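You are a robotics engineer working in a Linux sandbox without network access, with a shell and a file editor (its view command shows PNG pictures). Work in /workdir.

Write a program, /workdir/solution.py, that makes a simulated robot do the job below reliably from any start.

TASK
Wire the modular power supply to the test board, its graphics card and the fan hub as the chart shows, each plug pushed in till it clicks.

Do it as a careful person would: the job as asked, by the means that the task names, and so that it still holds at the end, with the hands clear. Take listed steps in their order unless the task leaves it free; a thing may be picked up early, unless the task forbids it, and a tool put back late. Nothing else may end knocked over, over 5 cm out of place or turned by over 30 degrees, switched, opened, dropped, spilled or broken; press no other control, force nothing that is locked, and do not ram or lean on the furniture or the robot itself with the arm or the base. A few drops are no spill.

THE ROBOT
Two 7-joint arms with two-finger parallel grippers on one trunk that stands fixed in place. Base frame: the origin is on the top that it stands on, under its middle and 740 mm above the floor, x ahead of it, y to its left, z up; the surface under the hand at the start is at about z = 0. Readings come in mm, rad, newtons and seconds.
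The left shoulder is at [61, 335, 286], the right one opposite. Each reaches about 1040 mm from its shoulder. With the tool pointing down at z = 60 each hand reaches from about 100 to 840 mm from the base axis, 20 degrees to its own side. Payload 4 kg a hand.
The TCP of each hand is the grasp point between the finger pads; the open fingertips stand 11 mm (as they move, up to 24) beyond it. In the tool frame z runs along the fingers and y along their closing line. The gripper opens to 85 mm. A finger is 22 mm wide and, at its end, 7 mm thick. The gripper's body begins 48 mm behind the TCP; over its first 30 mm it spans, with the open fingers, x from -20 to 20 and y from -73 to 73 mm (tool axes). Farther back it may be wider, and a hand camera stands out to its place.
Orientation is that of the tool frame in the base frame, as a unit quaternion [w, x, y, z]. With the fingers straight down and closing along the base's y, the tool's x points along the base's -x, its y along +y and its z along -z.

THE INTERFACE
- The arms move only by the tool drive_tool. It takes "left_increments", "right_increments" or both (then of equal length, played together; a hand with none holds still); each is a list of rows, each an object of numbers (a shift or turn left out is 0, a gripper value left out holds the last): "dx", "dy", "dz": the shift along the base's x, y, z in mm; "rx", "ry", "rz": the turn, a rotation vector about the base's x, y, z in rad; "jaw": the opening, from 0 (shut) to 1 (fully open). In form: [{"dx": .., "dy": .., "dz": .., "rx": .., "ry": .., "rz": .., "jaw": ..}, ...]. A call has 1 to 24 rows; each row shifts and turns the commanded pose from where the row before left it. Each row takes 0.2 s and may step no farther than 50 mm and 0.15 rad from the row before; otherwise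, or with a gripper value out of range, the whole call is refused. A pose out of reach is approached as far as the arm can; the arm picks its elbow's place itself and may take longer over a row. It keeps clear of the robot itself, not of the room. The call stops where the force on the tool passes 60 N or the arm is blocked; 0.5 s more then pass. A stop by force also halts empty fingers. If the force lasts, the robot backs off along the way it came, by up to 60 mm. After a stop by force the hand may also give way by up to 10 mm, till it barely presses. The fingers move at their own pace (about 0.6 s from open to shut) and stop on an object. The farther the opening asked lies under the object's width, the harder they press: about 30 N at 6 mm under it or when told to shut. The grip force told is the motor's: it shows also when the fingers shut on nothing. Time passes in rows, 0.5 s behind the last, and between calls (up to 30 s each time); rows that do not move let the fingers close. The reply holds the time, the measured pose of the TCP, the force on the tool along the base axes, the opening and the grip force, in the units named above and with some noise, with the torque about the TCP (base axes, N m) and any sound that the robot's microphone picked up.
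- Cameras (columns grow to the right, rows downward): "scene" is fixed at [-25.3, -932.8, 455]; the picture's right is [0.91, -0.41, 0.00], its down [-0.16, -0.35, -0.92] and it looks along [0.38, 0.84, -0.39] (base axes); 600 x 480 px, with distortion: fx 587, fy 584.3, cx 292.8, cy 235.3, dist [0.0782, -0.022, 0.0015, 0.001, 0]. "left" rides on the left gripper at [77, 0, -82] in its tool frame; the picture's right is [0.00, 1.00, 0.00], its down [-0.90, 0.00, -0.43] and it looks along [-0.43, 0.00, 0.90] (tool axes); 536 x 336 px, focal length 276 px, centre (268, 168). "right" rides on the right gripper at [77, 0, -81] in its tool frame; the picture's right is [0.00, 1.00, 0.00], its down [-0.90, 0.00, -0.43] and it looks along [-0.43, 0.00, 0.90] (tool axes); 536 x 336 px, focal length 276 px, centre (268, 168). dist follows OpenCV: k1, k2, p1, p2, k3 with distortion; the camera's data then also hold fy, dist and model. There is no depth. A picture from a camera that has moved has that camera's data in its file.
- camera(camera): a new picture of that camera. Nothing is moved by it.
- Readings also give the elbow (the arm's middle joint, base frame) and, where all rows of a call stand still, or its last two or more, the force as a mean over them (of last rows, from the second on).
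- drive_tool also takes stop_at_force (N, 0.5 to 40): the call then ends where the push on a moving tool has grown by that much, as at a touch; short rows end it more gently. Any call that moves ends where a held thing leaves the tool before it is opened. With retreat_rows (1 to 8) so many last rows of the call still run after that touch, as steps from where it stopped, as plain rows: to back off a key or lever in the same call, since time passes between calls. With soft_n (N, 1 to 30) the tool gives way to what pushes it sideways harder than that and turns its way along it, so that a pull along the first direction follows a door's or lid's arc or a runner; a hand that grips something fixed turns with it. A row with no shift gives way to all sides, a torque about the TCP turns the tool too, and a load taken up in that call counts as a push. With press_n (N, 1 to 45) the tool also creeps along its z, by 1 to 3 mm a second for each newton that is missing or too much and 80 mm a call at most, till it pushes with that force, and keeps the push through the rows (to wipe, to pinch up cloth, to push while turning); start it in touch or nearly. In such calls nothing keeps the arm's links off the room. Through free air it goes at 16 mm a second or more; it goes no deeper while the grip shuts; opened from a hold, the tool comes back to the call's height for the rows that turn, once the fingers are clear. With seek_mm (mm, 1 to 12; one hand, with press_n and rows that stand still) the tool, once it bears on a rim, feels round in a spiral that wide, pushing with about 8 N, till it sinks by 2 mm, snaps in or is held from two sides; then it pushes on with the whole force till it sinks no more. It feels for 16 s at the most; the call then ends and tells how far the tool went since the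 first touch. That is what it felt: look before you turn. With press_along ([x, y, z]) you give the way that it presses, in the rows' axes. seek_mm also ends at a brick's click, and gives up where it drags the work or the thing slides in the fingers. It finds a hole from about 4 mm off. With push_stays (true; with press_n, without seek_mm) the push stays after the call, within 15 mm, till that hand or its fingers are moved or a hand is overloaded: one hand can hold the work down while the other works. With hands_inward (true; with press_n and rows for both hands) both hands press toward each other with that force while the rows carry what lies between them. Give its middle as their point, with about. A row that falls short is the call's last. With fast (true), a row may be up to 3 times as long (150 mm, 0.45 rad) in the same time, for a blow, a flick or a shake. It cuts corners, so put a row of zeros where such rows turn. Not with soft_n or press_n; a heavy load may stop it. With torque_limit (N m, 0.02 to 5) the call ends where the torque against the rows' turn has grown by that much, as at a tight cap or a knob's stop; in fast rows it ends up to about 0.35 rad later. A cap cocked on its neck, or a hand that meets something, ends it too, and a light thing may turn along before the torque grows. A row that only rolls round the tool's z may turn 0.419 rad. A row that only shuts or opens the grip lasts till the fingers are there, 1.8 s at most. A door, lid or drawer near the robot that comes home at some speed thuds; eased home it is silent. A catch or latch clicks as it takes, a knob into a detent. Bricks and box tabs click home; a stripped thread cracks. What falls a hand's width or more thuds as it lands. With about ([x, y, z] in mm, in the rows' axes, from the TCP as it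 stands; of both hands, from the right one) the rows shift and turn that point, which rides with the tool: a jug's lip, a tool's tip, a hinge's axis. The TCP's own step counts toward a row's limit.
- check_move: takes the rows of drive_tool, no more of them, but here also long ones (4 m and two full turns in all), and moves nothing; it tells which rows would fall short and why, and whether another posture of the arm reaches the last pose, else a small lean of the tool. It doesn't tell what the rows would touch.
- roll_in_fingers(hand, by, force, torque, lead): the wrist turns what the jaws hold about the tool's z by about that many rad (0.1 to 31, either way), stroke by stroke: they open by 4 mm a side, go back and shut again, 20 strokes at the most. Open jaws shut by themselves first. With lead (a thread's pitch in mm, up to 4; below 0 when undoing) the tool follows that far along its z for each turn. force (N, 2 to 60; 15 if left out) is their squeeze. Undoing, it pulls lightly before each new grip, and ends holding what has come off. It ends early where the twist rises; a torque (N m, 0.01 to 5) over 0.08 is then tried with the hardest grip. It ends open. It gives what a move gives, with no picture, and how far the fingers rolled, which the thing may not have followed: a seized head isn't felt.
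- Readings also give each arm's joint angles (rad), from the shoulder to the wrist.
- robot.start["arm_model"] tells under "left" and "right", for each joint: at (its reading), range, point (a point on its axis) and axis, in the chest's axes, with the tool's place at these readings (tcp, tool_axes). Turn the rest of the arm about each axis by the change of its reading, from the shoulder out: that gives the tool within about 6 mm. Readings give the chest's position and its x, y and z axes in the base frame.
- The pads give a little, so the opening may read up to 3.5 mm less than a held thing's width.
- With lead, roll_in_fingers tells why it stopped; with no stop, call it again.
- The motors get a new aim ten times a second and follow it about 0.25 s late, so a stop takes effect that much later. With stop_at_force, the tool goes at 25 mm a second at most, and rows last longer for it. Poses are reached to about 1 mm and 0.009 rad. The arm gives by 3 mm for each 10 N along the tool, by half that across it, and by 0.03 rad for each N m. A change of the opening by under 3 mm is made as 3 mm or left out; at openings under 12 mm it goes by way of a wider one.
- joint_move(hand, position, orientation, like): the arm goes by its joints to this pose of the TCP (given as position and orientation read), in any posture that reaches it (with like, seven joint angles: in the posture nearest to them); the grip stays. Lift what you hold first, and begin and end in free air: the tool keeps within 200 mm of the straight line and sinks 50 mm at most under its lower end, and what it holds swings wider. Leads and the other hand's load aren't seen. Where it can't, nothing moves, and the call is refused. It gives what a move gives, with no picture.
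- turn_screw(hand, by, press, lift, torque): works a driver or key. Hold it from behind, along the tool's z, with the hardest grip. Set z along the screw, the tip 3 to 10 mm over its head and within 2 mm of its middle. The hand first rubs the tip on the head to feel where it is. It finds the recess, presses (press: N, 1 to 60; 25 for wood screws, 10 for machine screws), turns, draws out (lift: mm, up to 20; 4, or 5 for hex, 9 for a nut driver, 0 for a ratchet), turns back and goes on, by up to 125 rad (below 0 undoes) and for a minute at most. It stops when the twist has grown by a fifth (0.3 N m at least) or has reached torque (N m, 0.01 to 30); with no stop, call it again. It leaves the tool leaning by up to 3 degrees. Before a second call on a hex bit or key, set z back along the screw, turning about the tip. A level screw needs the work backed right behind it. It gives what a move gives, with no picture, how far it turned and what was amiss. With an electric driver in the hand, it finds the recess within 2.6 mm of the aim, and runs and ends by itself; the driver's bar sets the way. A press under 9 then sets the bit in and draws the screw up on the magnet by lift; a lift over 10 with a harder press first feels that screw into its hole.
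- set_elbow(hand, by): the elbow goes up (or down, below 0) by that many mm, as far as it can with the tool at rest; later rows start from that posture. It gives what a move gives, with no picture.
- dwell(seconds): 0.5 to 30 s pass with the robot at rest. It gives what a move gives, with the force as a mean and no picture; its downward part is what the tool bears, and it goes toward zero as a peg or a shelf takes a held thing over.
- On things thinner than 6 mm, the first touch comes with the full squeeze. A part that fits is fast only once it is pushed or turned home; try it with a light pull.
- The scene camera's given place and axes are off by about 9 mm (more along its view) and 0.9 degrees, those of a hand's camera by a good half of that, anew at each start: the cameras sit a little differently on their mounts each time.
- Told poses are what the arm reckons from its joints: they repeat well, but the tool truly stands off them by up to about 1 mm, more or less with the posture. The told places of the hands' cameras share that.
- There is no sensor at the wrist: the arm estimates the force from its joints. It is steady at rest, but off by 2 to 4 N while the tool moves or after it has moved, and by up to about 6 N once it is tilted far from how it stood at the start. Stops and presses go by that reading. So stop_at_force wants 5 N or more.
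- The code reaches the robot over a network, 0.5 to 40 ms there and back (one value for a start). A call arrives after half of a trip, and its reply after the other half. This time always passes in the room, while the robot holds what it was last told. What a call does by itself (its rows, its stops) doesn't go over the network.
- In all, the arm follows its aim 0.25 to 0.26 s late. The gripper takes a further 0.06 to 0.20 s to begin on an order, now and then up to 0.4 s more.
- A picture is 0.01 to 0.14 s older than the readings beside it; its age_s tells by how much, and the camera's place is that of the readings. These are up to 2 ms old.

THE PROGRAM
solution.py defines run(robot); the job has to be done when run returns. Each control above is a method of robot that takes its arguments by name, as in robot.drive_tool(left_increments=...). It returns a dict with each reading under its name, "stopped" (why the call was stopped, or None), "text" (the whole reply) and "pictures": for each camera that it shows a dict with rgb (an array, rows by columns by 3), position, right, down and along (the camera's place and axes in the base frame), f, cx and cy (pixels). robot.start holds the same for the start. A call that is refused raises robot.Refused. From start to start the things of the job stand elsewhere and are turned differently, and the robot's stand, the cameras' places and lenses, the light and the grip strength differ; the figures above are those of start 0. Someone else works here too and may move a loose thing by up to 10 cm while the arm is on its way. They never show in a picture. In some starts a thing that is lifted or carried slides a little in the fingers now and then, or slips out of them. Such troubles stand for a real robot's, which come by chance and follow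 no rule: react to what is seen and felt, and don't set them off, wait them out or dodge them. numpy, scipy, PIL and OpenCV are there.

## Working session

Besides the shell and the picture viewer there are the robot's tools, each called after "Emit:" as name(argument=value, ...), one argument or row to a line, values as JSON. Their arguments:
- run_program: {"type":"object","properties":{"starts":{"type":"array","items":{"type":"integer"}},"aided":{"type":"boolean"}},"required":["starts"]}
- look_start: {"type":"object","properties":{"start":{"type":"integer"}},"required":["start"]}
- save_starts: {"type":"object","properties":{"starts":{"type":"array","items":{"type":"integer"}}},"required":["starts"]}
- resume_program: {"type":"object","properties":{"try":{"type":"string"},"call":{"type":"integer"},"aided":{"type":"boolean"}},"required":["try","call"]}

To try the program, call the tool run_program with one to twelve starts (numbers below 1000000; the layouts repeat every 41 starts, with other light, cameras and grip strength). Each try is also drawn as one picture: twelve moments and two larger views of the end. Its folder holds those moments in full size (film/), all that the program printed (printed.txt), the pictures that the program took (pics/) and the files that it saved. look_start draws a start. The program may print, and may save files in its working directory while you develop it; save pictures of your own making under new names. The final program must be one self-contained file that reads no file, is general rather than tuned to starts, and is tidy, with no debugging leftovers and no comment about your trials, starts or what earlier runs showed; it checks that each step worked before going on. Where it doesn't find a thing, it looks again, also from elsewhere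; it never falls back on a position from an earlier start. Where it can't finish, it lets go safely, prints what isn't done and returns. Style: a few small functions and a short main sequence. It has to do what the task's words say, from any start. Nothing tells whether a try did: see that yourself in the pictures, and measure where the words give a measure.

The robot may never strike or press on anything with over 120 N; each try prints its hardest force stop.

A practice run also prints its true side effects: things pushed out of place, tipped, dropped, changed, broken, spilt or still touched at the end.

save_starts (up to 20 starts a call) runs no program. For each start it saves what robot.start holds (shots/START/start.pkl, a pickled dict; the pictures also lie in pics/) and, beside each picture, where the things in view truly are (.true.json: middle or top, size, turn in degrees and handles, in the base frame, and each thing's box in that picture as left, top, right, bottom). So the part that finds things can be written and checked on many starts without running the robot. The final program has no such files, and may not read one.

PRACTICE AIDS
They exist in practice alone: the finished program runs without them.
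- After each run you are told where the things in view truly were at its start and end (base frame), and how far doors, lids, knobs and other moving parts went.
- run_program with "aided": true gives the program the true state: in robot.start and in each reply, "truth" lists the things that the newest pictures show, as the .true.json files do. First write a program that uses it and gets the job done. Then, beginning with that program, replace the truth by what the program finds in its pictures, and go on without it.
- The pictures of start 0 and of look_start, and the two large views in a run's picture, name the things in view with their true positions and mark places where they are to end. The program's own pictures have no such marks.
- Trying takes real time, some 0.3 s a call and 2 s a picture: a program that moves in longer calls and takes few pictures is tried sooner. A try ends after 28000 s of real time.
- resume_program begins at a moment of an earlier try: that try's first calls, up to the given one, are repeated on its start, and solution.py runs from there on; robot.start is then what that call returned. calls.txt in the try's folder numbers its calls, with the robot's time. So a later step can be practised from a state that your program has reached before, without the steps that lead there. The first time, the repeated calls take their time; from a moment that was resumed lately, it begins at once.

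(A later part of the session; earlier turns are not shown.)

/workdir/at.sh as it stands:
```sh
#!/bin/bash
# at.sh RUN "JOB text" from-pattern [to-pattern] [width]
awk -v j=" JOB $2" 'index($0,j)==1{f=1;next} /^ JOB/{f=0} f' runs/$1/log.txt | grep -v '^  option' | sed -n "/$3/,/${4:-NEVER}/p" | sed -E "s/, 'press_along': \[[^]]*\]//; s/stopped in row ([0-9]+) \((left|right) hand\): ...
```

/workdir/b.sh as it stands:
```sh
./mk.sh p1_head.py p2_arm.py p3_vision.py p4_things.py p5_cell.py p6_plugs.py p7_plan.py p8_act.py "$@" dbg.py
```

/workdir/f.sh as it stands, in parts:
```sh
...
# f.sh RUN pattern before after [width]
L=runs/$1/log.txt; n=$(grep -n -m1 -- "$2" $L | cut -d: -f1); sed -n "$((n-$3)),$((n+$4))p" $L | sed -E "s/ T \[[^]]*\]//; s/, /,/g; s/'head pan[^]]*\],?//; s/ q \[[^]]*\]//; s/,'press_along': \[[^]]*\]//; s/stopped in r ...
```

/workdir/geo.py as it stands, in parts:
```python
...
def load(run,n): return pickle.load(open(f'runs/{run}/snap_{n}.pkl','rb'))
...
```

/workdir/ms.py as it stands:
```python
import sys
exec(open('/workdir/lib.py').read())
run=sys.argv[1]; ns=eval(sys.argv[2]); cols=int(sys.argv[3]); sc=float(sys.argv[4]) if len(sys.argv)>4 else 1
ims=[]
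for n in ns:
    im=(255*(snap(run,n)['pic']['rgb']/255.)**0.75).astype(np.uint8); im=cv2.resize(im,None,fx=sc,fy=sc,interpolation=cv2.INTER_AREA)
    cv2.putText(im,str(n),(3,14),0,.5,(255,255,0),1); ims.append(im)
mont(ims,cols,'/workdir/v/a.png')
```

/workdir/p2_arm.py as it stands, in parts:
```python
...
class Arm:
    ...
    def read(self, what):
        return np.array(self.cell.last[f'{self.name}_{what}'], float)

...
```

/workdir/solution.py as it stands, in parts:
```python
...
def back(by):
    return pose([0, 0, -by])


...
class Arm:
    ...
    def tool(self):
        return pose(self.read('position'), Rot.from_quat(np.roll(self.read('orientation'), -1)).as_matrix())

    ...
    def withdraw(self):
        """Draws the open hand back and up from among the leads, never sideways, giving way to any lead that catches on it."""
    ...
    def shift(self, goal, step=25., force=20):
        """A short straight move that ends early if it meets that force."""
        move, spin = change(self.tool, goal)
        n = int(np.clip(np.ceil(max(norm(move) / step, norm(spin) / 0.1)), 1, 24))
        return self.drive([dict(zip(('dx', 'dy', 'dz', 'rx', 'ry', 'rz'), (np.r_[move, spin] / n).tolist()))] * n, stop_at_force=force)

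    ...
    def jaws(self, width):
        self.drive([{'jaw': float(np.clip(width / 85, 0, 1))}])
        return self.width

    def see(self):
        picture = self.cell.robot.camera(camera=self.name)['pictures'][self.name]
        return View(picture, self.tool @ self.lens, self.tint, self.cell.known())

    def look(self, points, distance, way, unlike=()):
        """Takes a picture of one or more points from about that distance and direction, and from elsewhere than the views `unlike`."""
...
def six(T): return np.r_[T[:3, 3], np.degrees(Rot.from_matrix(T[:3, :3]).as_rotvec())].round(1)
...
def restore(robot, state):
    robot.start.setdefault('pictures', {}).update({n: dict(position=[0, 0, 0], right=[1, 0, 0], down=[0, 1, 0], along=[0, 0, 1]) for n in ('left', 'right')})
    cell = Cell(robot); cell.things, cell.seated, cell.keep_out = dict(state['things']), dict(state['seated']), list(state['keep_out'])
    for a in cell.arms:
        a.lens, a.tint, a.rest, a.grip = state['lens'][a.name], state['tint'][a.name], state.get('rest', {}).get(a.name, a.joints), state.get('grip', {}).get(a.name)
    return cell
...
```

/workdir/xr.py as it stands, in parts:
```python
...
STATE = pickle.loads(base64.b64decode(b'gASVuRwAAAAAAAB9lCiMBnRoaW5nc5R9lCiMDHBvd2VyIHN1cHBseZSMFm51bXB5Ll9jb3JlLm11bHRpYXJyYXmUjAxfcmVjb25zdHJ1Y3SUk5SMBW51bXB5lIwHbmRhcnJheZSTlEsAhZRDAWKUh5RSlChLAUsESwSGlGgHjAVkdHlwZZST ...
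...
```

```bash
cd /workdir && cat > ls1.sh <<'E'
#!/bin/bash
# ls1.sh RUN "JOB text" : snaps, spots and plugs of one attempt
awk -v j=" JOB $2" 'index($0,j)==1{f=1;next} /^ JOB/{f=0} f' runs/$1/log.txt | grep -E 'snap [0-9]|^  (spot|plug|option)|^ (pick|laid)|^[a-z]' | sed -E 's/^ +#[0-9]+ snap ([0-9]+) (.).*/s\1\2/; s/^  spot [a-z]+ (\[[^]]*\]).*/spot\1/; s/ z \[.*//' | tr '\n' ' ' | sed 's/  plug/\n plug/g; s/  option/\n opt/g; s/ pick/\n pick/' | sed -E 's/ +/ /g' | cut -c1-${3:-220}; echo
E
chmod +x ls1.sh; ./ls1.sh 044_start282 "red test board 0"; ./ls1.sh 044_start282 "red test board 5"; echo; ./ls1.sh 044_start268 "black test board 0"; ./ls1.sh 044_start268 "black test board 1"
```

```text
s121l s122l s123l s124l spot[287.6 174.6 31. ] s125l s126l 
 plug red [287.7 181.9 27.1] [93 6 82] 0.0 0.29 0.4 | truth-est [0.6 0.8 0.2] yaw 76.0 tilt 86 
 plug red [288.9 179.4 29.4] [-91 4 -4] 0.0 0.23 0.36 | truth-est [14.2 1.2 -1.8] yaw 76.0 tilt 86 
 plug red [289.4 112.9 31.8] [-90 -6 -8] 0.0 0.27 -0.16 | truth-est [-52.3 -0.4 2.1] yaw 76.0 tilt 86 spot[289.4 182.2 53.2] s127l s128l 
 plug red [289.4 182.3 27.8] [ 93 5 -113] 0.0 0.26 0.34 | truth-est [ 0.4 -0.4 -2.1] yaw 76.0 tilt 86 
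 plug red [289.8 183.4 31.2] [ 93 -3 154] 0.0 0.18 0.31 | truth-est [-0.7 -1. -0.4] yaw 76.0 tilt 86 
 plug red [287.7 122.8 24.7] [89 7 38] 0.0 0.24 -0.16 | truth-est [59.1 5.3 7.5] yaw 76.0 tilt 86 s129l s130l spot[415. 10.8 10.6] s131l s132l 
 plug red [421.8 11.5 5. ] [12 7 1] 1.0 0.32 0.72 | truth-est [-0.3 1.4 1.1] yaw 10.0 tilt 79 
 plug red [420.2 12.1 10.2] [ 11 14 178] -1.2 0.25 0.69 | truth-est [ 2.1 -0.4 1.1] yaw 10.0 tilt 79 
 plug red [324.2 -23. 33.8] [-143 -17 56] 0.0 0.32 -0.05 | truth-est [-85.9 17. -21.9] yaw 10.0 tilt 79 spot[411.7 22.5 24.3] s133l s134l 
 plug red [421. 11.5 5.3] [11 9 -1] -0.0 0.37 0.8 | truth-est [0.4 1.1 0.5] yaw 10.0 tilt 79 
 plug red [420. 13.8 12. ] [ 15 2 103] 0.0 0.23 0.73 | truth-est [ 1.5 -3. -0.2] yaw 10.0 tilt 79 
 plug red [340.4 -10.1 25.5] [-157 -17 30] 0.0 0.29 -0.1 | truth-est [-67.9 10.7 -1.1] yaw 10.0 tilt 79 s135r s136r spot[278.9 46.7 26. ] s137l s138l s139l s140l s141l s142l 
 plug red [357.4 -2.3 8.5] [-163 8 43] 0.1 0.24 -0.07 | truth-est [-47.8 -2.5 -9.1] yaw 10.0 tilt 79 
 plug red [281.4 107.2 23.6] [-81 38 128] 0.0 0.29 -0.36 | truth-est [-45.3 -39.9 5.4] yaw 76.0 tilt 86 spot[285.4 97.5 27.4] s143l s144l s145l s146l 
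 plug red [287.7 182.1 26.6] [92 5 82] 0.0 0.27 0.32 | truth-est [0.4 1.3 0.4] yaw 76.0 tilt 86 
 plug red [290.4 181.6 35. ] [88 -6 3] 0.0 0.18 0.24 | truth-est [ 0.7 -0.1 -7. ] yaw 76.0 tilt 86 
 plug red [287.8 109.6 31.5] [ 87 20 -21] 0.0 0.18 -0.17 | truth-est [70.1 -5.6 17.1] yaw 76.0 tilt 86 s147l s148l spot[289.1 0.5 51. ] s149l s150l s151l s152l s153l s154l 
 plug red [272.6 87.7 36. ] [ 95 -2 -58] 0.0 0.17 -0.32 | truth-est [ 93.2 -4.8 -27.4] yaw 76.0 tilt 86 s155r s156r spot[255. 35. 76.] s157l s158l s159l s160l s161l s162l 
 plug red [283.6 113.3 30.7] [ 91 12 147] 0.0 0.14 -0.25 | truth-est [68.3 12.2 -7.4] yaw 76.0 tilt 86 
 plug red [264.2 30.3 84.2] [ 84 13 -67] 0.0 0.2 -0.07 | truth-est [163.2 14.9 -19.3] yaw 76.0 tilt 86 red plug, test board: no loose plug was found that a hand can get at 

s297l s298l s299l s300l spot[287.7 175.7 33. ] s301l s302l 
 plug red [287.9 181.8 27.1] [92 7 82] 0.0 0.27 0.49 | truth-est [0.8 0.6 0.1] yaw 76.0 tilt 86 
 plug red [288.2 174.9 43.9] [90 10 92] 0.0 0.2 0.23 | truth-est [ 10.6 -14.8 0.5] yaw 76.0 tilt 86 spot[290. 183.3 54.3] s303l s304l s305l s306l 
 plug red [287.6 182.3 27.3] [92 5 82] 0.0 0.27 0.39 | truth-est [0.3 0.7 0.4] yaw 76.0 tilt 86 
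 plug red [285.8 99.2 31. ] [-97 -11 27] 0.0 0.22 -0.16 | truth-est [-65.1 1.6 10.9] yaw 76.0 tilt 86 
 plug red [285.5 181.2 38.2] [88 21 83] 0.0 0.13 0.16 | truth-est [ 5.5 -11.6 1.6] yaw 76.0 tilt 86 s307l s308l spot[412.2 19.4 18.8] s309l s310l 
 plug red [421. 11.9 5.9] [11 12 2] 0.4 0.32 0.79 | truth-est [ 0.3 0.6 -0.4] yaw 10.0 tilt 79 
 plug red [421. 11.9 5.8] [11 11 2] 0.5 0.32 0.79 | truth-est [ 0.3 0.7 -0.3] yaw 10.0 tilt 79 
 plug red [352.7 -7.4 10.6] [-154 -8 62] 2.7 0.29 -0.11 | truth-est [-53.1 11.1 -6.6] yaw 10.0 tilt 79 spot[284.8 96.4 27.4] s311l s312l s313l s314l 
 plug red [288. 182.1 27.5] [92 5 79] 0.0 0.24 0.38 | truth-est [0.5 0.5 0. ] yaw 76.0 tilt 86 
 plug red [286.2 178.8 38.7] [ -89 -20 -170] 0.0 0.13 0.24 | truth-est [10.1 -1.8 9.5] yaw 76.0 tilt 86 
 plug red [290.6 118.6 30.9] [-90 -2 105] 0.0 0.18 -0.15 | truth-est [-46.6 0.3 -1.3] yaw 76.0 tilt 86 s315r s316r spot[275.4 45. 30.2] s317l s318l 
 plug red [279.1 36.9 55. ] [ 77 15 -137] 0.0 0.26 0.04 | truth-est [ 25. 129. -63.5] yaw 10.0 tilt 79 
 opt table left lead 30 [ 0.9 -0.3 0.3] -57 41.1 1.8 127.0 
 opt table left lead 30 [-0.9 0.3 -0.3] -57 41.1 3.2 127.7 
 opt table right lead 30 [ 0.9 -0.3 0.3] -57 41.1 7.1 139.7 
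 opt table right lead 30 [-0.9 0.3 -0.3] -57 41.1 8.9 140.6 
 opt table right lead 15 [-0.9 0.1 -0.3] -52 40.9 9.5 140.7 
 opt table right lead 15 [ 0.9 -0.1 0.3] -52 40.9 10.2 141.0 
 pick table left lead 30 -57 [ 279.1 36.9 55. -119.6 -85.6 51.4] 127 s319l red plug, test board: the plug must be taken anew laid [311.1 308.7 10.4 -57.2 -57.7 84.8] 


s25r s26r s27r s28r spot[115.6 -50.6 100.4] s29r s30r s31r s32r s33r s34r 
 plug black [20.4 27.3 76. ] [ 90 -22 -180] 0.0 0.14 0.78 | truth-est [-117.2 392. 20.3] yaw -26.0 tilt 90 spot[420. -69.7 18.4] s35r s36r 
 plug black [419.4 -87.5 10.2] [-27 -2 169] -1.1 0.21 0.44 | truth-est [-0.4 -2.1 0.7] yaw -26.0 tilt 90 
 plug black [421.9 -87.1 10.6] [-21 9 13] 1.6 0.12 0.36 | truth-est [-1.6 -0.1 -7.2] yaw -26.0 tilt 90 s37r s38r spot[ 547.9 -223.1 13.2] s39r s40r 
 plug black [ 550.2 -192.9 16.2] [179 -14 179] 0.0 0.19 0.07 | truth-est [142.5 81.9 16.6] yaw 1.0 tilt 90 
 plug black [ 527.8 -213.4 73.2] [ -8 -46 -86] 0.0 0.18 -0.0 | truth-est [-106.4 -52.3 92.3] yaw 1.0 tilt 90 spot[460.7 95.6 34.6] s41l s42l 
 plug black [459.8 109.1 33.9] [ -17 -46 -147] 0.0 0.19 0.02 | truth-est [ -2.9 179.3 -87. ] yaw -26.0 tilt 90 
 plug black [466.1 117.4 20.3] [21 70 11] 0.0 0.15 0.03 | truth-est [ -20.9 -185.5 -88.8] yaw -26.0 tilt 90 s43r s44r s45l s46l s47r s48r black plug, test board: no loose plug was found that a hand can get at 

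s49r s50r s51r s52r spot[410.8 -97.4 28.5] s53r s54r 
 plug black [420.5 -86.8 15.5] [-25 0 155] -0.8 0.17 0.62 | truth-est [-0.9 -4.2 5.6] yaw -26.0 tilt 90 
 opt table left lead -15 [-1. 0.1 -0.1] -40 24.2 1.6 120.0 
 opt table left lead -15 [-1. 0.1 -0.1] -51 25.7 1.4 121.5 
 opt table left lead 0 [-1. -0. 0.1] -45 24.2 3.8 121.1 
 opt table left lead 0 [ 1. 0. -0.1] -45 24.2 4.0 121.2 
 opt table left lead -30 [-0.9 0.2 -0.3] -46 26.2 3.7 123.1 
 opt table right lead 0 [ 1. 0. -0.1] -45 24.2 1.3 109.9 
 opt table right lead -15 [-1. 0.1 -0.1] -40 24.2 1.9 110.2 
 opt table right lead -15 [ 1. -0.1 0.1] -40 24.2 3.4 110.9 
 pick table right lead 0 -45 [420.5 -86.8 15.5 152. -33.9 -7.6] 110 s55r black plug, test board: the plug must be taken anew laid [ 342.8 -255.6 21.1 134.1 -70.8 -39.3] 
```

```bash
cd /workdir && python3 ms.py 044_start282 "[123,125,131,132]" 2 1.0 && cp v/a.png v/b.png && python3 ms.py 044_start268 "[27,35,36,53]" 2 1.0; python3 - <<'E'
exec(open('/workdir/lib.py').read())
for f in sorted(glob.glob('/workdir/runs/044_start282/snap_[0-9]*.pkl'))[:124]:
    s=pickle.load(open(f,'rb')); ts=[t['centre'] for t in s['truth'] or [] if t['name'].startswith('red six')]
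    if ts and ts!=globals().get('last'): print(f[-7:-4],s['state'] and s['state']['call'],ts)
    if ts: last=ts
E
```

```text
000 3 [[378.0, 457.0, 7.0], [407.0, 417.0, 7.0]]
074 518 [[377.0, 457.0, 7.0], [406.0, 417.0, 7.0]]
078 534 [[377.0, 457.0, 7.0], [408.0, 417.0, 7.0]]
114 752 [[307.0, 137.0, 76.0], [445.0, 18.0, 71.0]]
115 753 [[306.0, 136.0, 76.0], [446.0, 17.0, 71.0]]
117 811 [[290.0, 174.0, 29.0], [413.0, 11.0, 9.0]]
```

View /workdir/v/b.png

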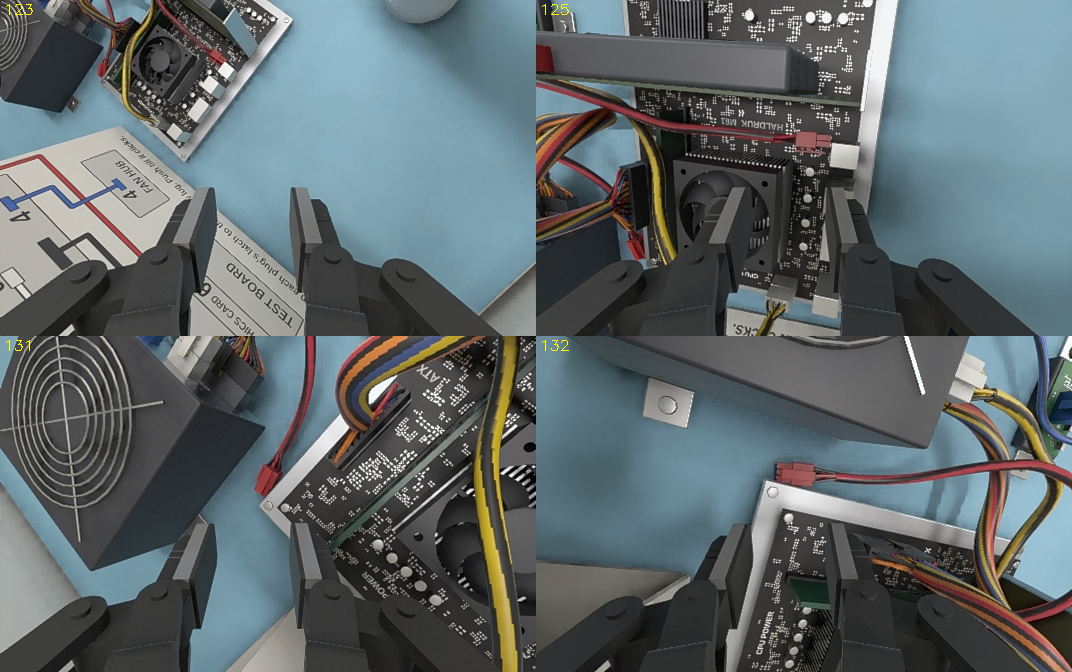

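View /workdir/v/a.png

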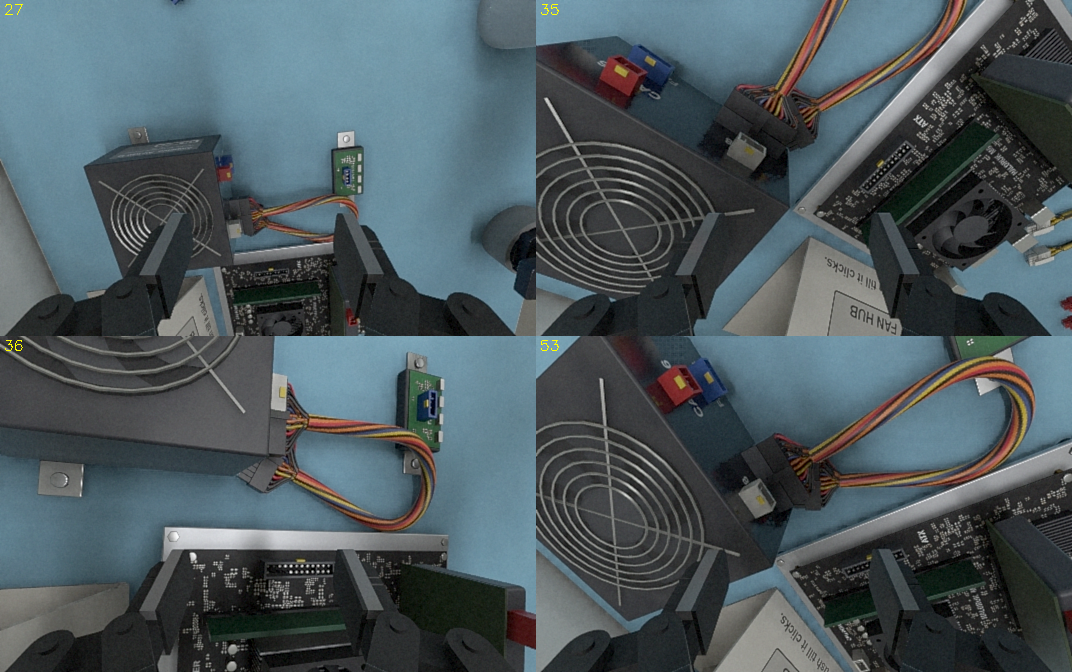

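```bash
cd /workdir && ./at.sh 044_start268 "black power supply 0" "pick" "NEVER" 140 | head -24; ./ls1.sh 044_start268 "black power supply 1"; for r in 044_start268 044_start270; do grep -n "passed its limit" runs/$r/log.txt | sed -E "s/ T \[[^]]*\]//; s/, /,/g; s/ q \[[^]]*\]//" | cut -c1-250; done
```

```text
pick socket right body 0 -14 [ 359.6 -163.6 5.2 -0.4 -0.1 29.7] 25
#66 dr r 128.7 [326.3,-146.3,74.3] F [1.4,-0.5,0.5] w 66.4 0.1 
#67 jm r 130.8 [339.0,-147.1,223.1] e 0.3 dq 0.05 F [-1.7,1.1,-1.1] w 66.1 
#68 jm r 133.0 [339.9,-154.5,221.8] e 0.4 dq 0.05 F [-1.0,1.0,-2.2] w 66.1 
#69 jm r 135.2 [341.2,-161.1,221.9] e 0.2 dq 0.05 F [0.1,1.3,-0.1] w 66.4 
#70 jm r 137.4 [343.7,-166.2,222.9] e 0.1 dq 0.05 F [-0.6,1.9,0.0] w 66.1 
#71 jm r 139.6 [346.8,-170.4,224.9] e 0.7 dq 0.05 F [-0.5,-0.3,-1.5] w 66.4 
#72 jm r 141.3 [346.9,-170.8,82.1] e 0.8 dq 0.04 F [1.0,1.5,1.7] w 66.1 
#73 dr r 143.2 [347.1,-171.0,47.5] F [0.4,0.2,0.7] w 66.1 0.1 {saf: 20} 
#74 snap 14 right
refit black [ 359.4 -164.1 4.8] [30 1 0] [-0.4 -0.3 -0.4 0. 0.8 -0.2] 236 237 [0.29 0.5 ] | truth-est [ 1.3 -0.2 0.3] yaw 30.0 tilt 90 z [0.
#75 dr r 144.8 [347.9,-170.8,37.7] F [0.6,-0.7,0.0] w 66.1 0.0 {saf: 20} 
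#76 dr r 146.6 [347.7,-170.5,21.4] F [1.9,0.2,-0.5] w 66.1 0.1 {saf: 8} 
#77 dr r 147.5 [347.7,-170.6,22.5] F [1.6,0.2,-1.0] w 52.4 30.9 
#78 dr r 149.0 [347.7,-170.4,47.4] F [2.8,0.5,-3.0] w 43.2 3.0 {saf: 20} 
black plug,power supply: the plug slipped out of the fingers
#79 dr r 149.9 [347.7,-170.4,47.2] F [2.6,0.7,-2.9] w 66.1 0.1 
#80 dr r 150.6 [347.7,-170.4,47.3] F [2.6,0.8,-3.0] w 66.1 0.0 
#81 dr r 153.5 [347.9,-169.7,107.1] F [0.5,-0.9,-0.5] w 66.1 0.0 {saf: 12} 
#82 dr r 158.7 [348.0,-170.3,223.4] F [-0.1,0.9,-1.3] w 66.1 0.0 {saf: 12} 
#83 jm r 160.7 [378.9,-389.5,317.4] e 0.2 dq 0.06 F [0.2,1.7,0.4] w 66.1 
#84 jm r 162.6 [249.5,-550.2,400.4] e 0.7 dq 0.07 F [-0.7,0.5,0.8] w 66.1 
s15r s16r s17r s18r spot[ 400.5 -229.6 13.9] s19r s20r s21r s22r 
 plug black [ 403.3 -227.6 5. ] [33 1 0] 0.1 0.25 0.79 | truth-est [ 1.9 -0.8 0.1] yaw 33.0 tilt 90 
 plug black [ 360. -162. 5.3] [31 0 -1] -0.3 0.27 0.77 | truth-est [ 1.6 -0.4 -0.1] yaw 30.0 tilt 90 
 opt socket left body 10 [-1. -0. -0.2] -16 31.1 3.4 34.2 
 opt socket left body 10 [-1. -0. -0.2] -16 32.5 2.7 35.0 
 opt socket left body 30 [-0.9 -0. -0.5] -15 33.4 4.7 38.0 
 opt socket left body -10 [-1. -0. 0.2] -11 29.9 9.4 42.8 
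 opt socket left body -10 [-1. -0. 0.2] -11 31.2 8.2 43.3 
 opt socket right body 10 [-1. -0. -0.2] -16 31.1 4.7 35.1 
 opt socket right body 10 [-1. -0. -0.2] -16 32.5 5.9 37.6 
 opt socket right body -10 [-1. -0. 0.2] -11 31.2 8.3 43.1 
 pick socket left body 10 -16 [ 403.3 -227.6 5. -0.3 1. 33. ] 34 s23l s24l ok bla-p 

881:    #710 jm l 1348.8 [333.6,-155.9,150.4] e 50.0 dq 0.29 F [5.3,-4.1,-15.3] w 61.6 stopped (left hand): the force on the tool passed its limit at 83 N (the readings are from after the stop); the commanded pose is now the measured one 
882:    #711 jm l 1350.0 [328.0,-156.0,158.3] e 45.7 dq 0.33 F [4.4,-6.1,-15.3] w 59.6 stopped (left hand): the force on the tool passed its limit at 84 N (the readings are from after the stop); the commanded pose is now the measured one 
883:    #712 jm l 1351.1 [323.4,-152.5,165.5] e 37.3 dq 0.23 F [7.1,-7.2,-15.6] w 55.6 stopped (left hand): the force on the tool passed its limit at 77 N (the readings are from after the stop); the commanded pose is now the measured one 
901:    #729 jm l 1377.8 [300.6,-140.4,157.0] e 73.1 dq 0.46 F [1.5,2.2,-2.4] w 50.8 stopped (left hand): the force on the tool passed its limit at 69 N (the readings are from after the stop); the commanded pose is now the measured one {'heard': 'pop
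354:    #270 jm l 512.4 [397.2,-73.1,79.0] e 171.2 dq 0.42 F [-4.7,6.4,-9.9] w 64.5 stopped (left hand): the force on the tool passed its limit at 80 N (the readings are from after the stop); the commanded pose is now the measured one 
```

```bash
cd /workdir && sed -n '862,903p' runs/044_start268/log.txt | grep -v "option\|refit" | sed -E "s/ T \[[^]]*\]//; s/, /,/g; s/ q \[[^]]*\]//; s/^ +//; s/stopped in row ([0-9]+) \((left|right) hand\): /STOP\1 /; s/the force on the tool changed by as much as was asked[^{]*/touch/; s/stop_at_force/saf/" | cut -c1-130; echo; sed -n '340,362p' runs/044_start270/log.txt | sed -E "s/ T \[[^]]*\]//; s/, /,/g; s/ q \[[^]]*\]//; s/^ +//; s/stopped in row ([0-9]+) \((left|right) hand\): /STOP\1 /; s/the force on the tool changed by as much as was asked[^{]*/touch/; s/stop_at_force/saf/; s/,'press_along': \[[^]]*\]//" | cut -c1-150
```

```text
#692 dr r 1319.7 [382.1,-166.4,127.4] F [1.5,0.3,-0.3] w 73.3 0.2 {'saf': 20}  
take 50 [0.6 0.  0.8] -3 [4.3]
#693 dr r 1321.0 [378.1,-164.2,116.6] F [1.8,-1.5,-1.0] w 73.3 0.1 {'saf': 8}  
#694 dr r 1322.2 [378.1,-164.6,116.9] F [0.8,-2.5,0.0] w 52.7 30.5   
#695 dr l 1323.1 [363.7,-163.4,81.3] F [-1.2,1.2,-3.1] w 64.4 0.0   
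#696 dr l 1324.2 [350.3,-155.9,76.2] F [-0.9,-0.5,-2.1] w 64.4 0.0 {'saf': 20}  
#697 dr l 1326.5 [336.0,-146.9,101.7] F [4.0,-3.8,-7.1] w 64.1 0.1 {'saf': 12} STOP3 touch
#698 dr l 1328.4 [338.8,-150.1,119.1] F [1.4,-2.7,-10.1] w 64.1 0.1 {'saf': 12} STOP2 touch
#699 dr l 1330.1 [346.9,-162.8,98.4] F [-2.2,0.7,1.6] w 64.8 1.1 {'saf': 12}  
#700 dr l 1332.1 [340.6,-160.6,122.5] F [1.0,-1.6,-5.9] w 64.1 0.0 {'saf': 12} STOP2 touch
#701 dr l 1333.8 [345.1,-171.7,117.9] F [0.1,1.5,-3.6] w 64.8 1.1 {'saf': 12} STOP2 touch
#702 dr l 1335.3 [341.7,-170.3,126.9] F [0.5,1.2,-7.7] w 64.8 1.3 {'saf': 12} STOP2 touch
#703 dr l 1337.0 [340.2,-155.7,102.3] F [-0.9,-2.5,-2.9] w 64.4 0.2 {'saf': 12}  
#704 dr l 1338.7 [337.0,-154.9,115.9] F [1.7,-3.2,-5.9] w 64.1 0.1 {'saf': 12} STOP2 touch
#705 dr l 1340.4 [346.1,-160.7,106.3] F [-1.5,1.8,-3.2] w 64.4 0.0 {'saf': 12} STOP2 touch
#706 dr l 1342.0 [344.4,-158.5,119.1] F [-0.1,-0.4,-6.5] w 64.1 0.1 {'saf': 12} STOP2 touch
#707 dr l 1343.7 [330.7,-172.9,97.1] F [0.0,0.6,-2.3] w 64.4 0.0 {'saf': 12}  
#708 dr l 1345.6 [325.7,-169.5,117.3] F [2.3,-0.6,-7.1] w 64.1 0.1 {'saf': 12} STOP2 touch
#709 dr l 1347.3 [349.8,-164.8,104.6] F [-6.9,5.2,-0.2] w 66.4 2.9 {'saf': 12}  
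#710 jm l 1348.8 [333.6,-155.9,150.4] e 50.0 dq 0.29 F [5.3,-4.1,-15.3] w 61.6 stopped (left hand): the force on the tool passed i
#711 jm l 1350.0 [328.0,-156.0,158.3] e 45.7 dq 0.33 F [4.4,-6.1,-15.3] w 59.6 stopped (left hand): the force on the tool passed i
#712 jm l 1351.1 [323.4,-152.5,165.5] e 37.3 dq 0.23 F [7.1,-7.2,-15.6] w 55.6 stopped (left hand): the force on the tool passed i
black plug,test board: the left arm did not get out of the way
#713 dr l 1353.3 [324.3,-153.9,163.8] F [-0.6,0.1,-4.2] w 57.2 1.2   
#714 dr l 1354.4 [322.7,-153.3,165.7] F [1.9,-0.7,-7.9] w 56.9 0.0 {'saf': 12} STOP1 touch
#715 dr l 1355.5 [322.4,-152.5,166.6] F [1.8,-0.6,-10.2] w 56.9 0.1 {'saf': 12} STOP1 touch
#716 dr l 1357.2 [339.5,-142.8,145.9] F [-1.6,-2.1,-2.1] w 56.3 0.1 {'saf': 12}  
#717 dr l 1358.6 [337.9,-141.0,155.0] F [-1.8,-1.4,-6.0] w 54.7 0.0 {'saf': 12} STOP2 touch
#718 dr l 1360.3 [316.7,-153.7,141.0] F [0.1,0.7,-2.8] w 54.7 0.1 {'saf': 12}  
#719 dr l 1362.0 [313.9,-151.8,157.7] F [1.8,-1.6,-8.2] w 54.4 0.0 {'saf': 12} STOP2 touch
#720 dr l 1363.8 [328.4,-155.4,133.2] F [-0.1,1.1,-2.7] w 54.7 0.1 {'saf': 12}  
#721 dr l 1366.1 [322.9,-150.8,163.2] F [0.4,-1.7,-8.8] w 54.4 0.0 {'saf': 12} STOP2 touch
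#722 dr l 1368.0 [332.0,-160.9,148.5] F [-1.1,0.8,-2.2] w 54.7 0.1 {'saf': 12} STOP2 touch
#723 dr l 1369.8 [328.4,-156.4,163.7] F [-3.3,0.0,-8.5] w 54.7 0.0 {'saf': 12} STOP2 touch
#724 dr l 1371.5 [306.4,-155.4,146.8] F [2.7,-1.7,-3.1] w 54.7 0.1 {'saf': 12}  
#725 dr l 1373.3 [304.8,-157.5,161.6] F [0.9,-2.5,-6.7] w 54.4 0.1 {'saf': 12} STOP2 touch
#726 dr l 1374.9 [305.3,-167.6,160.8] F [1.5,1.8,-6.1] w 54.7 0.0 {'saf': 12} STOP2 touch
#727 REFUSED joint_move it found no way there; nothing moved
#728 dr l 1376.4 [312.3,-164.5,163.9] F [8.3,-8.6,-10.5] w 54.4 0.1 {'saf': 18}  
#729 jm l 1377.8 [300.6,-140.4,157.0] e 73.1 dq 0.46 F [1.5,2.2,-2.4] w 50.8 stopped (left hand): the force on the tool passed its
#730 jm l 1379.4 [258.5,-153.6,202.7] e 0.6 dq 0.01 F [1.2,0.2,-2.0] w 50.8  
#731 REFUSED joint_move it found no way there; nothing moved

#256 dr l 488.2 [398.7,-29.9,79.4] F [2.2,2.3,-9.1] w 65.9 0.0 {'saf': 12} STOP1 touch
#257 dr l 489.9 [412.2,-20.0,65.1] F [-6.5,-4.1,5.1] w 67.5 4.5 {'saf': 12}  
#258 dr l 491.6 [415.3,-16.9,78.3] F [-2.2,-0.3,-5.0] w 66.4 0.1 {'saf': 12} STOP2 touch
#259 dr l 493.3 [393.2,-24.2,59.4] F [-0.2,0.9,-1.9] w 66.4 0.0 {'saf': 12}  
#260 dr l 495.3 [395.5,-20.8,78.2] F [1.7,0.1,-7.8] w 65.9 0.1 {'saf': 12} STOP2 touch
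#261 dr l 497.3 [413.0,-17.4,68.3] F [-3.7,-0.7,0.2] w 66.7 1.5 {'saf': 12} STOP2 touch
#262 dr l 498.7 [413.1,-16.0,78.1] F [-1.3,-0.2,-2.7] w 66.4 0.1 {'saf': 12} STOP1 touch
#263 dr l 500.4 [389.6,-17.1,59.4] F [-0.3,1.0,-1.4] w 66.4 0.0 {'saf': 12}  
#264 dr l 502.3 [392.1,-14.1,77.0] F [1.7,0.4,-6.0] w 66.4 0.0 {'saf': 12} STOP2 touch
#265 dr l 504.3 [405.8,-7.8,67.7] F [-2.6,-0.7,-0.2] w 66.7 1.7 {'saf': 12} STOP2 touch
#266 dr l 505.6 [405.9,-6.9,73.7] F [-1.9,-0.9,-2.9] w 66.4 0.2 {'saf': 12} STOP1 touch
#267 dr l 507.3 [386.5,-21.1,64.2] F [7.5,3.9,-3.7] w 66.7 1.0 {'saf': 12}  
#268 jm l 508.9 [385.5,-15.0,81.3] e 138.3 dq 0.22 F [0.1,3.0,-9.2] w 65.9 stopped (left hand): the arm was blocked; the commanded pose is now the mea
#269 jm l 510.4 [380.5,-10.6,85.6] e 127.6 dq 0.2 F [-1.3,1.9,-8.2] w 66.4 stopped (left hand): the arm was blocked; the commanded pose is now the mea
#270 jm l 512.4 [397.2,-73.1,79.0] e 171.2 dq 0.42 F [-4.7,6.4,-9.9] w 64.5 stopped (left hand): the force on the tool passed its limit at 80 N (the r
#271 dr l 513.5 [397.4,-71.5,80.5] F [-6.0,10.6,-6.3] w 61.6 0.0   
#272 dr l 514.8 [397.2,-71.3,80.2] F [-5.5,7.3,-5.6] w 62.4 0.0 {'saf': 12} STOP1 touch
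#273 dr l 515.9 [397.1,-68.4,80.2] F [-3.3,5.4,-8.1] w 62.9 0.0 {'saf': 12} STOP1 touch
#274 dr l 517.9 [388.5,-54.1,77.9] F [-0.1,0.2,-4.3] w 64.5 0.0 {'saf': 12} STOP2 touch{'heard': 'pop'}
#275 dr l 520.9 [389.9,-61.4,120.9] F [1.4,0.6,-10.6] w 64.0 0.0 {'saf': 12} STOP3 touch
#276 dr l 522.6 [400.3,-57.9,99.2] F [-4.1,-2.0,-0.1] w 64.8 0.2 {'saf': 12}  
#277 dr l 524.9 [402.9,-55.6,124.0] F [0.1,-0.3,-8.5] w 64.0 0.1 {'saf': 12} STOP2 touch
#278 dr l 526.6 [414.5,-54.4,102.2] F [-1.4,3.6,3.4] w 64.8 0.4 {'saf': 12}  
```

```bash
cd /workdir && cat mkr.py; echo ------; cat mkx.py; echo -----; cat xr.py | cut -c1-200 | head -30; sed -n '330,340p' runs/044_start270/log.txt | sed -E "s/ T \[[^]]*\]//; s/, /,/g; s/ q \[[^]]*\]//; s/^ +//; s/stopped in row ([0-9]+) \((left|right) hand\): /STOP\1 /; s/the force on the tool changed by as much as was asked[^{]*/touch/; s/stop_at_force/saf/; s/,'press_along': \[[^]]*\]//" | cut -c1-150; grep -n "" runs/044_start270/calls.txt | sed -n '250,256p' | cut -c1-150
```

```text
# mkr.py RUN first last colour : a program that repeats calls first..last and prints the true plugs after each
exec(open('/workdir/lib.py').read())
run,a,b,colour=sys.argv[1],int(sys.argv[2]),int(sys.argv[3]),sys.argv[4]
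cs=[(k,name,kw) for k,name,kw,last,r in calls(run) if a<=k<=b]
open('solution.py','w').write(f'''
CALLS={cs!r}
def run(robot):
    def show(k,r):
        ts={{}}
        for cam in ('scene','left'):
            for t in robot.camera(camera=cam)['truth']:
                if t['name'].startswith({colour!r}) and 'plug' in t['name']: ts[tuple(t['centre'])]=(t['yaw'],t['tilt'])
        print(k,r.get('heard',''),r['left_position'],r['left_contact_force'],ts)
    show(0,robot.start)
    for k,name,kw in CALLS:
        show(k,getattr(robot,name)(**kw))
''')
------
"""mkx.py RUN SNAP body.py -> xr.py : embeds the state of a snap"""
import sys,pickle,base64
s=pickle.load(open(f'runs/{sys.argv[1]}/snap_{int(sys.argv[2]):03d}.pkl','rb'))
open('xr.py','w').write(f"\nimport base64, pickle\nSTATE = pickle.loads(base64.b64decode({base64.b64encode(pickle.dumps(s['state']))!r}))\n"+open(sys.argv[3]).read())
-----

import base64, pickle
STATE = pickle.loads(base64.b64decode(b'gASVuRwAAAAAAAB9lCiMBnRoaW5nc5R9lCiMDHBvd2VyIHN1cHBseZSMFm51bXB5Ll9jb3JlLm11bHRpYXJyYXmUjAxfcmVjb25zdHJ1Y3SUk5SMBW51bXB5lIwHbmRhcnJheZSTlEsAhZRDAWKUh5RSlChLAUsE

def run(robot):
    cell = restore(robot, STATE)
    arm = cell.left
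    B = cell.things['test board'][0]
    def show():
        cell.robot.camera(camera='scene')
        print('lead', [apply(inv(B), np.array(t['corners'])).round().tolist() for t in LOG.truth if t['name'].startswith('eight')])
    P = B @ pose([19.4, 161.7, 5], turn('z', 30.9))
    L = P @ pose([-38, 0, -1])
    pivot = apply(B, [-83., 101, 0])
    def swung(T, a): return pose(pivot) @ pose(axes=turn('z', a)) @ pose(-pivot) @ T
    best = []
    for lean in (-30, -40, -50):
      for H in (pose(), HALF_TURN):
       for end in (45, 55, 65):
        G = L @ leaning(lean) @ pose([0, 0, 0 - tip(8)]) @ H
        G = raised(G, 1 - apply(G, finger_points(8))[:, 2].min())
        last = raised(swung(L, end), 30) @ leaning(-45) @ inv(L @ leaning(0)) @ L @ leaning(0) @ inv(leaning(0)) @ inv(L) @ G if 0 else raised(swung(G, end), 30)
        c, chain = arm.plan([poised(G, 60), G] + [raised(swung(G, a), 25) for a in np.linspace(0, end, 4)], None, [arm.other.rest])
        best.append((c + lean - end / 3, lean, end, G, chain))
    print([(round(b[0]), b[1], b[2]) for b in best])
    c, lean, end, G, chain = min(best, key=lambda b: b[0])
    arm.jaws(24); arm.reach(poised(G, 60), chain[0]); arm.shift(poised(G, 15)); arm.ease(G); arm.jaws(0)
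    arm.grip = Record(pose=inv(L) @ arm.tool, width=arm.width)
    arm.shift(pose([0, 0, 20] - 4 * P[:3, 0]) @ arm.tool, 5)
    T = arm.tool
#248 dr l 479.1 [396.7,-19.6,49.4] F [-2.6,-10.4,24.9] w 52.4 39.5 {'press_n': 26}  {'heard': 'snap'}
depth 11.9 True
#249 dr l 480.0 [396.7,-19.5,49.3] F [2.0,-9.4,4.8] w 52.4 40.2   
#250 dr l 480.7 [396.8,-19.6,49.2] F [-1.9,-2.3,3.6] w 52.4 40.3   
#251 dr l 481.4 [396.8,-19.6,49.2] F [0.0,-3.5,0.7] w 52.4 39.8   
#252 dr l 482.1 [396.8,-19.7,49.2] F [0.3,-1.7,-0.8] w 52.4 39.7   
#253 dr l 483.6 [396.9,-19.6,49.1] F [-1.9,1.4,-1.4] w 66.4 0.1   
ok bla-t
#254 dr l 484.4 [396.9,-19.6,49.1] F [-1.9,1.5,-1.3] w 66.4 0.0   
#255 dr l 486.8 [397.0,-34.6,74.2] F [1.2,2.3,-6.8] w 65.9 0.0 {'saf': 12} STOP3 touch
#256 dr l 488.2 [398.7,-29.9,79.4] F [2.2,2.3,-9.1] w 65.9 0.0 {'saf': 12} STOP1 touch
250:250 480.7 s drive_tool
251:251 481.4 s drive_tool
252:252 482.1 s drive_tool
253:253 483.6 s drive_tool
254:254 484.4 s drive_tool
255:255 486.8 s drive_tool
256:256 488.2 s drive_tool
```

```bash
cd /workdir && n=$(awk '/#253 dr/{exit} /snap [0-9]/{s=$3} END{print s}' runs/044_start270/log.txt); echo snap $n; cat > x4.py <<'E'
def run(robot):
    cell = restore(robot, STATE)
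    arm, eye = cell.left, cell.right
    arm.grip = None
    p = arm.tool[:3, 3]
    print('tool', six(arm.tool), arm.tool[:3, :3].round(2).tolist())
    for way in ((-1, -0.3, 0.6), (0.2, -1, 0.9)):
        with suppress(Trouble): eye.look(p + [0, 0, 30], 240, way)
    arm.see()
    arm.shift(arm.tool @ back(60), force=12)
    with suppress(Trouble): eye.look(p + [0, 0, 30], 240, (-1, -0.3, 0.6))
    print('jaws', arm.jaws(22))
    eye.see(); arm.see()
    arm.withdraw()
    eye.see()
    print(six(arm.tool))
E
python3 mkx.py 044_start270 $n x4.py && ./b.sh xr.py && tail -5 solution.py | cut -c1-100
```

```text
snap 37
    except Exception:
        print(traceback.format_exc())
    sys.stdout.close(); sys.stdout = out
    text = open('log.txt').read()
    print(text.count('\nok '), 'ok;', text.count("'pop"), 'pops;', '; '.join(re.sub(r'^(...)\w* plug
```

Emit:
resume_program(
  try="044_start270",
  call=254,
  aided=true,
)

```text
start 270: the program ran to its end; ended at 557 s after 41 calls; force stops 0; side effects: wire main plug b is still touched; wire main lead is still touched; picture: runs/045_start270/film.png
truly, at the start (base frame, mm): twenty-four-pin power lead middle [292.0, -226.0, 8.0]; black twenty-four-pin plug middle [381.0, -168.0, 7.0], turned -85.0 degrees; black twenty-four-pin plug middle [389.0, -253.0, 7.0], turned -85.0 degrees; eight-pin power lead middle [211.0, 230.0, 4.0]; white eight-pin plug middle [328.0, 239.0, 7.0], turned -99.0 degrees; white eight-pin plug middle [320.0, 187.0, 7.0], turned -99.0 degrees; six-pin power lead middle [257.0, 356.0, 4.0]; red six-pin plug middle [365.0, 375.0, 7.0], turned -93.0 degrees; red six-pin plug middle [362.0, 325.0, 7.0], turned -93.0 degrees; four-pin power lead middle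 [472.0, -277.0, 3.0]; blue four-pin plug middle [565.0, -301.0, 7.0], turned -121.0 degrees; blue four-pin plug middle [537.0, -347.0, 7.0], turned -121.0 degrees; wiring chart middle [647.0, 231.0, 133.0], turned -89.0 degrees
truly, at the end (base frame, mm): twenty-four-pin power lead middle [360.0, -78.0, 122.0]; black twenty-four-pin plug middle [418.0, -107.0, 33.0], turned -91.0 degrees; black twenty-four-pin plug middle [408.0, -31.0, 80.0], turned -55.0 degrees; eight-pin power lead middle [211.0, 230.0, 4.0]; white eight-pin plug middle [328.0, 239.0, 7.0], turned -99.0 degrees; white eight-pin plug middle [320.0, 187.0, 7.0], turned -99.0 degrees; six-pin power lead middle [257.0, 356.0, 4.0]; red six-pin plug middle [365.0, 375.0, 7.0], turned -93.0 degrees; red six-pin plug middle [362.0, 325.0, 7.0], turned -93.0 degrees; four-pin power lead middle [472.0, -277.0, 3.0]; blue four-pin plug middle [565.0, -301.0, 7.0], turned -121.0 degrees; blue four-pin plug middle [537.0, -347.0, 7.0], turned -121.0 degrees; wiring chart middle [647.0, 231.0, 133.0], turned -89.0 degrees
0 ok; 1 pops; tool [ 396.9  -19.5   49.1 -109.4  1; jaws 22.4; [ 399.6  -52.8  114.2 -111.8  111.6
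```

```bash
cd /workdir && grep -v " jm " runs/045_start270/log.txt | sed -E "s/ T \[[^]]*\]//; s/, /,/g; s/ q \[[^]]*\]//; s/^ +//; s/stopped in row ([0-9]+) \((left|right) hand\): /STOP\1 /; s/the force on the tool changed by as much as was asked[^{]*/touch/; s/stop_at_force/saf/" | cut -c1-150; python3 ms.py 045_start270 "[0,1,2,3,4,5]" 2 1.0
```

```text
tool [ 396.9  -19.5   49.1 -109.4  110.2   30. ] [[-0.01,-1.0,0.01],[-0.86,0.01,0.51],[-0.51,-0.0,-0.86]]
#7 REFUSED joint_move it found no way there; nothing moved
#8 dr r 509.6 [299.0,-227.1,171.3] F [0.3,-1.0,1.0] w 63.2 0.0 {'saf': 18}  
#16 snap 0 right
#19 snap 1 right
#20 snap 2 left
#21 dr l 529.8 [396.7,-34.2,73.4] F [1.3,2.5,-5.6] w 65.9 0.1 {'saf': 12} STOP3 touch
#24 snap 3 right
#25 dr l 533.4 [396.1,-35.4,75.1] F [-0.8,0.5,-1.6] w 22.4 0.2   
jaws 22.4
#26 snap 4 right
#27 snap 5 left
#28 dr l 535.2 [398.0,-39.2,84.6] F [0.7,2.4,-5.4] w 21.9 0.0 {'saf': 12} STOP1 touch
#29 dr l 536.6 [399.4,-36.8,88.7] F [2.4,4.4,-8.1] w 21.9 0.1 {'saf': 12} STOP1 touch
#30 dr l 538.4 [404.7,-28.0,87.8] F [-3.9,-2.4,-1.7] w 22.4 1.1 {'saf': 12} STOP2 touch
#31 dr l 539.6 [403.5,-30.4,90.1] F [-2.9,-1.4,-3.7] w 22.4 0.1 {'saf': 12} STOP1 touch
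#32 dr l 541.4 [382.3,-36.8,71.3] F [0.8,1.2,-3.2] w 21.9 0.1 {'saf': 12}  
#33 dr l 543.3 [386.0,-33.0,88.2] F [2.1,0.8,-6.1] w 21.6 0.0 {'saf': 12} STOP2 touch
#34 dr l 545.2 [402.3,-25.9,85.2] F [0.0,-1.0,-1.8] w 21.9 0.2 {'saf': 12} STOP2 touch
#35 dr l 547.5 [402.6,-25.2,114.2] F [0.1,-1.9,-8.0] w 21.9 0.1 {'saf': 12} STOP3 touch{'heard': 'pop'}
#36 dr l 549.2 [407.4,-42.1,91.3] F [-1.5,0.0,-2.6] w 22.4 0.0 {'saf': 12}  
#37 dr l 551.4 [408.3,-45.5,117.4] F [1.1,-1.0,-9.4] w 21.9 0.0 {'saf': 12} STOP2 touch
#38 dr l 553.1 [426.1,-58.1,98.9] F [-1.5,0.0,-2.6] w 22.4 0.0 {'saf': 12}  
#39 dr l 555.3 [426.5,-57.3,125.1] F [-0.8,0.8,-9.9] w 21.6 0.1 {'saf': 12} STOP2 touch
#40 dr l 557.0 [399.6,-52.8,114.2] F [0.1,0.1,-7.3] w 21.9 0.0 {'saf': 12}  
#41 snap 6 right
[ 399.6  -52.8  114.2 -111.8  111.6   25.2]
```

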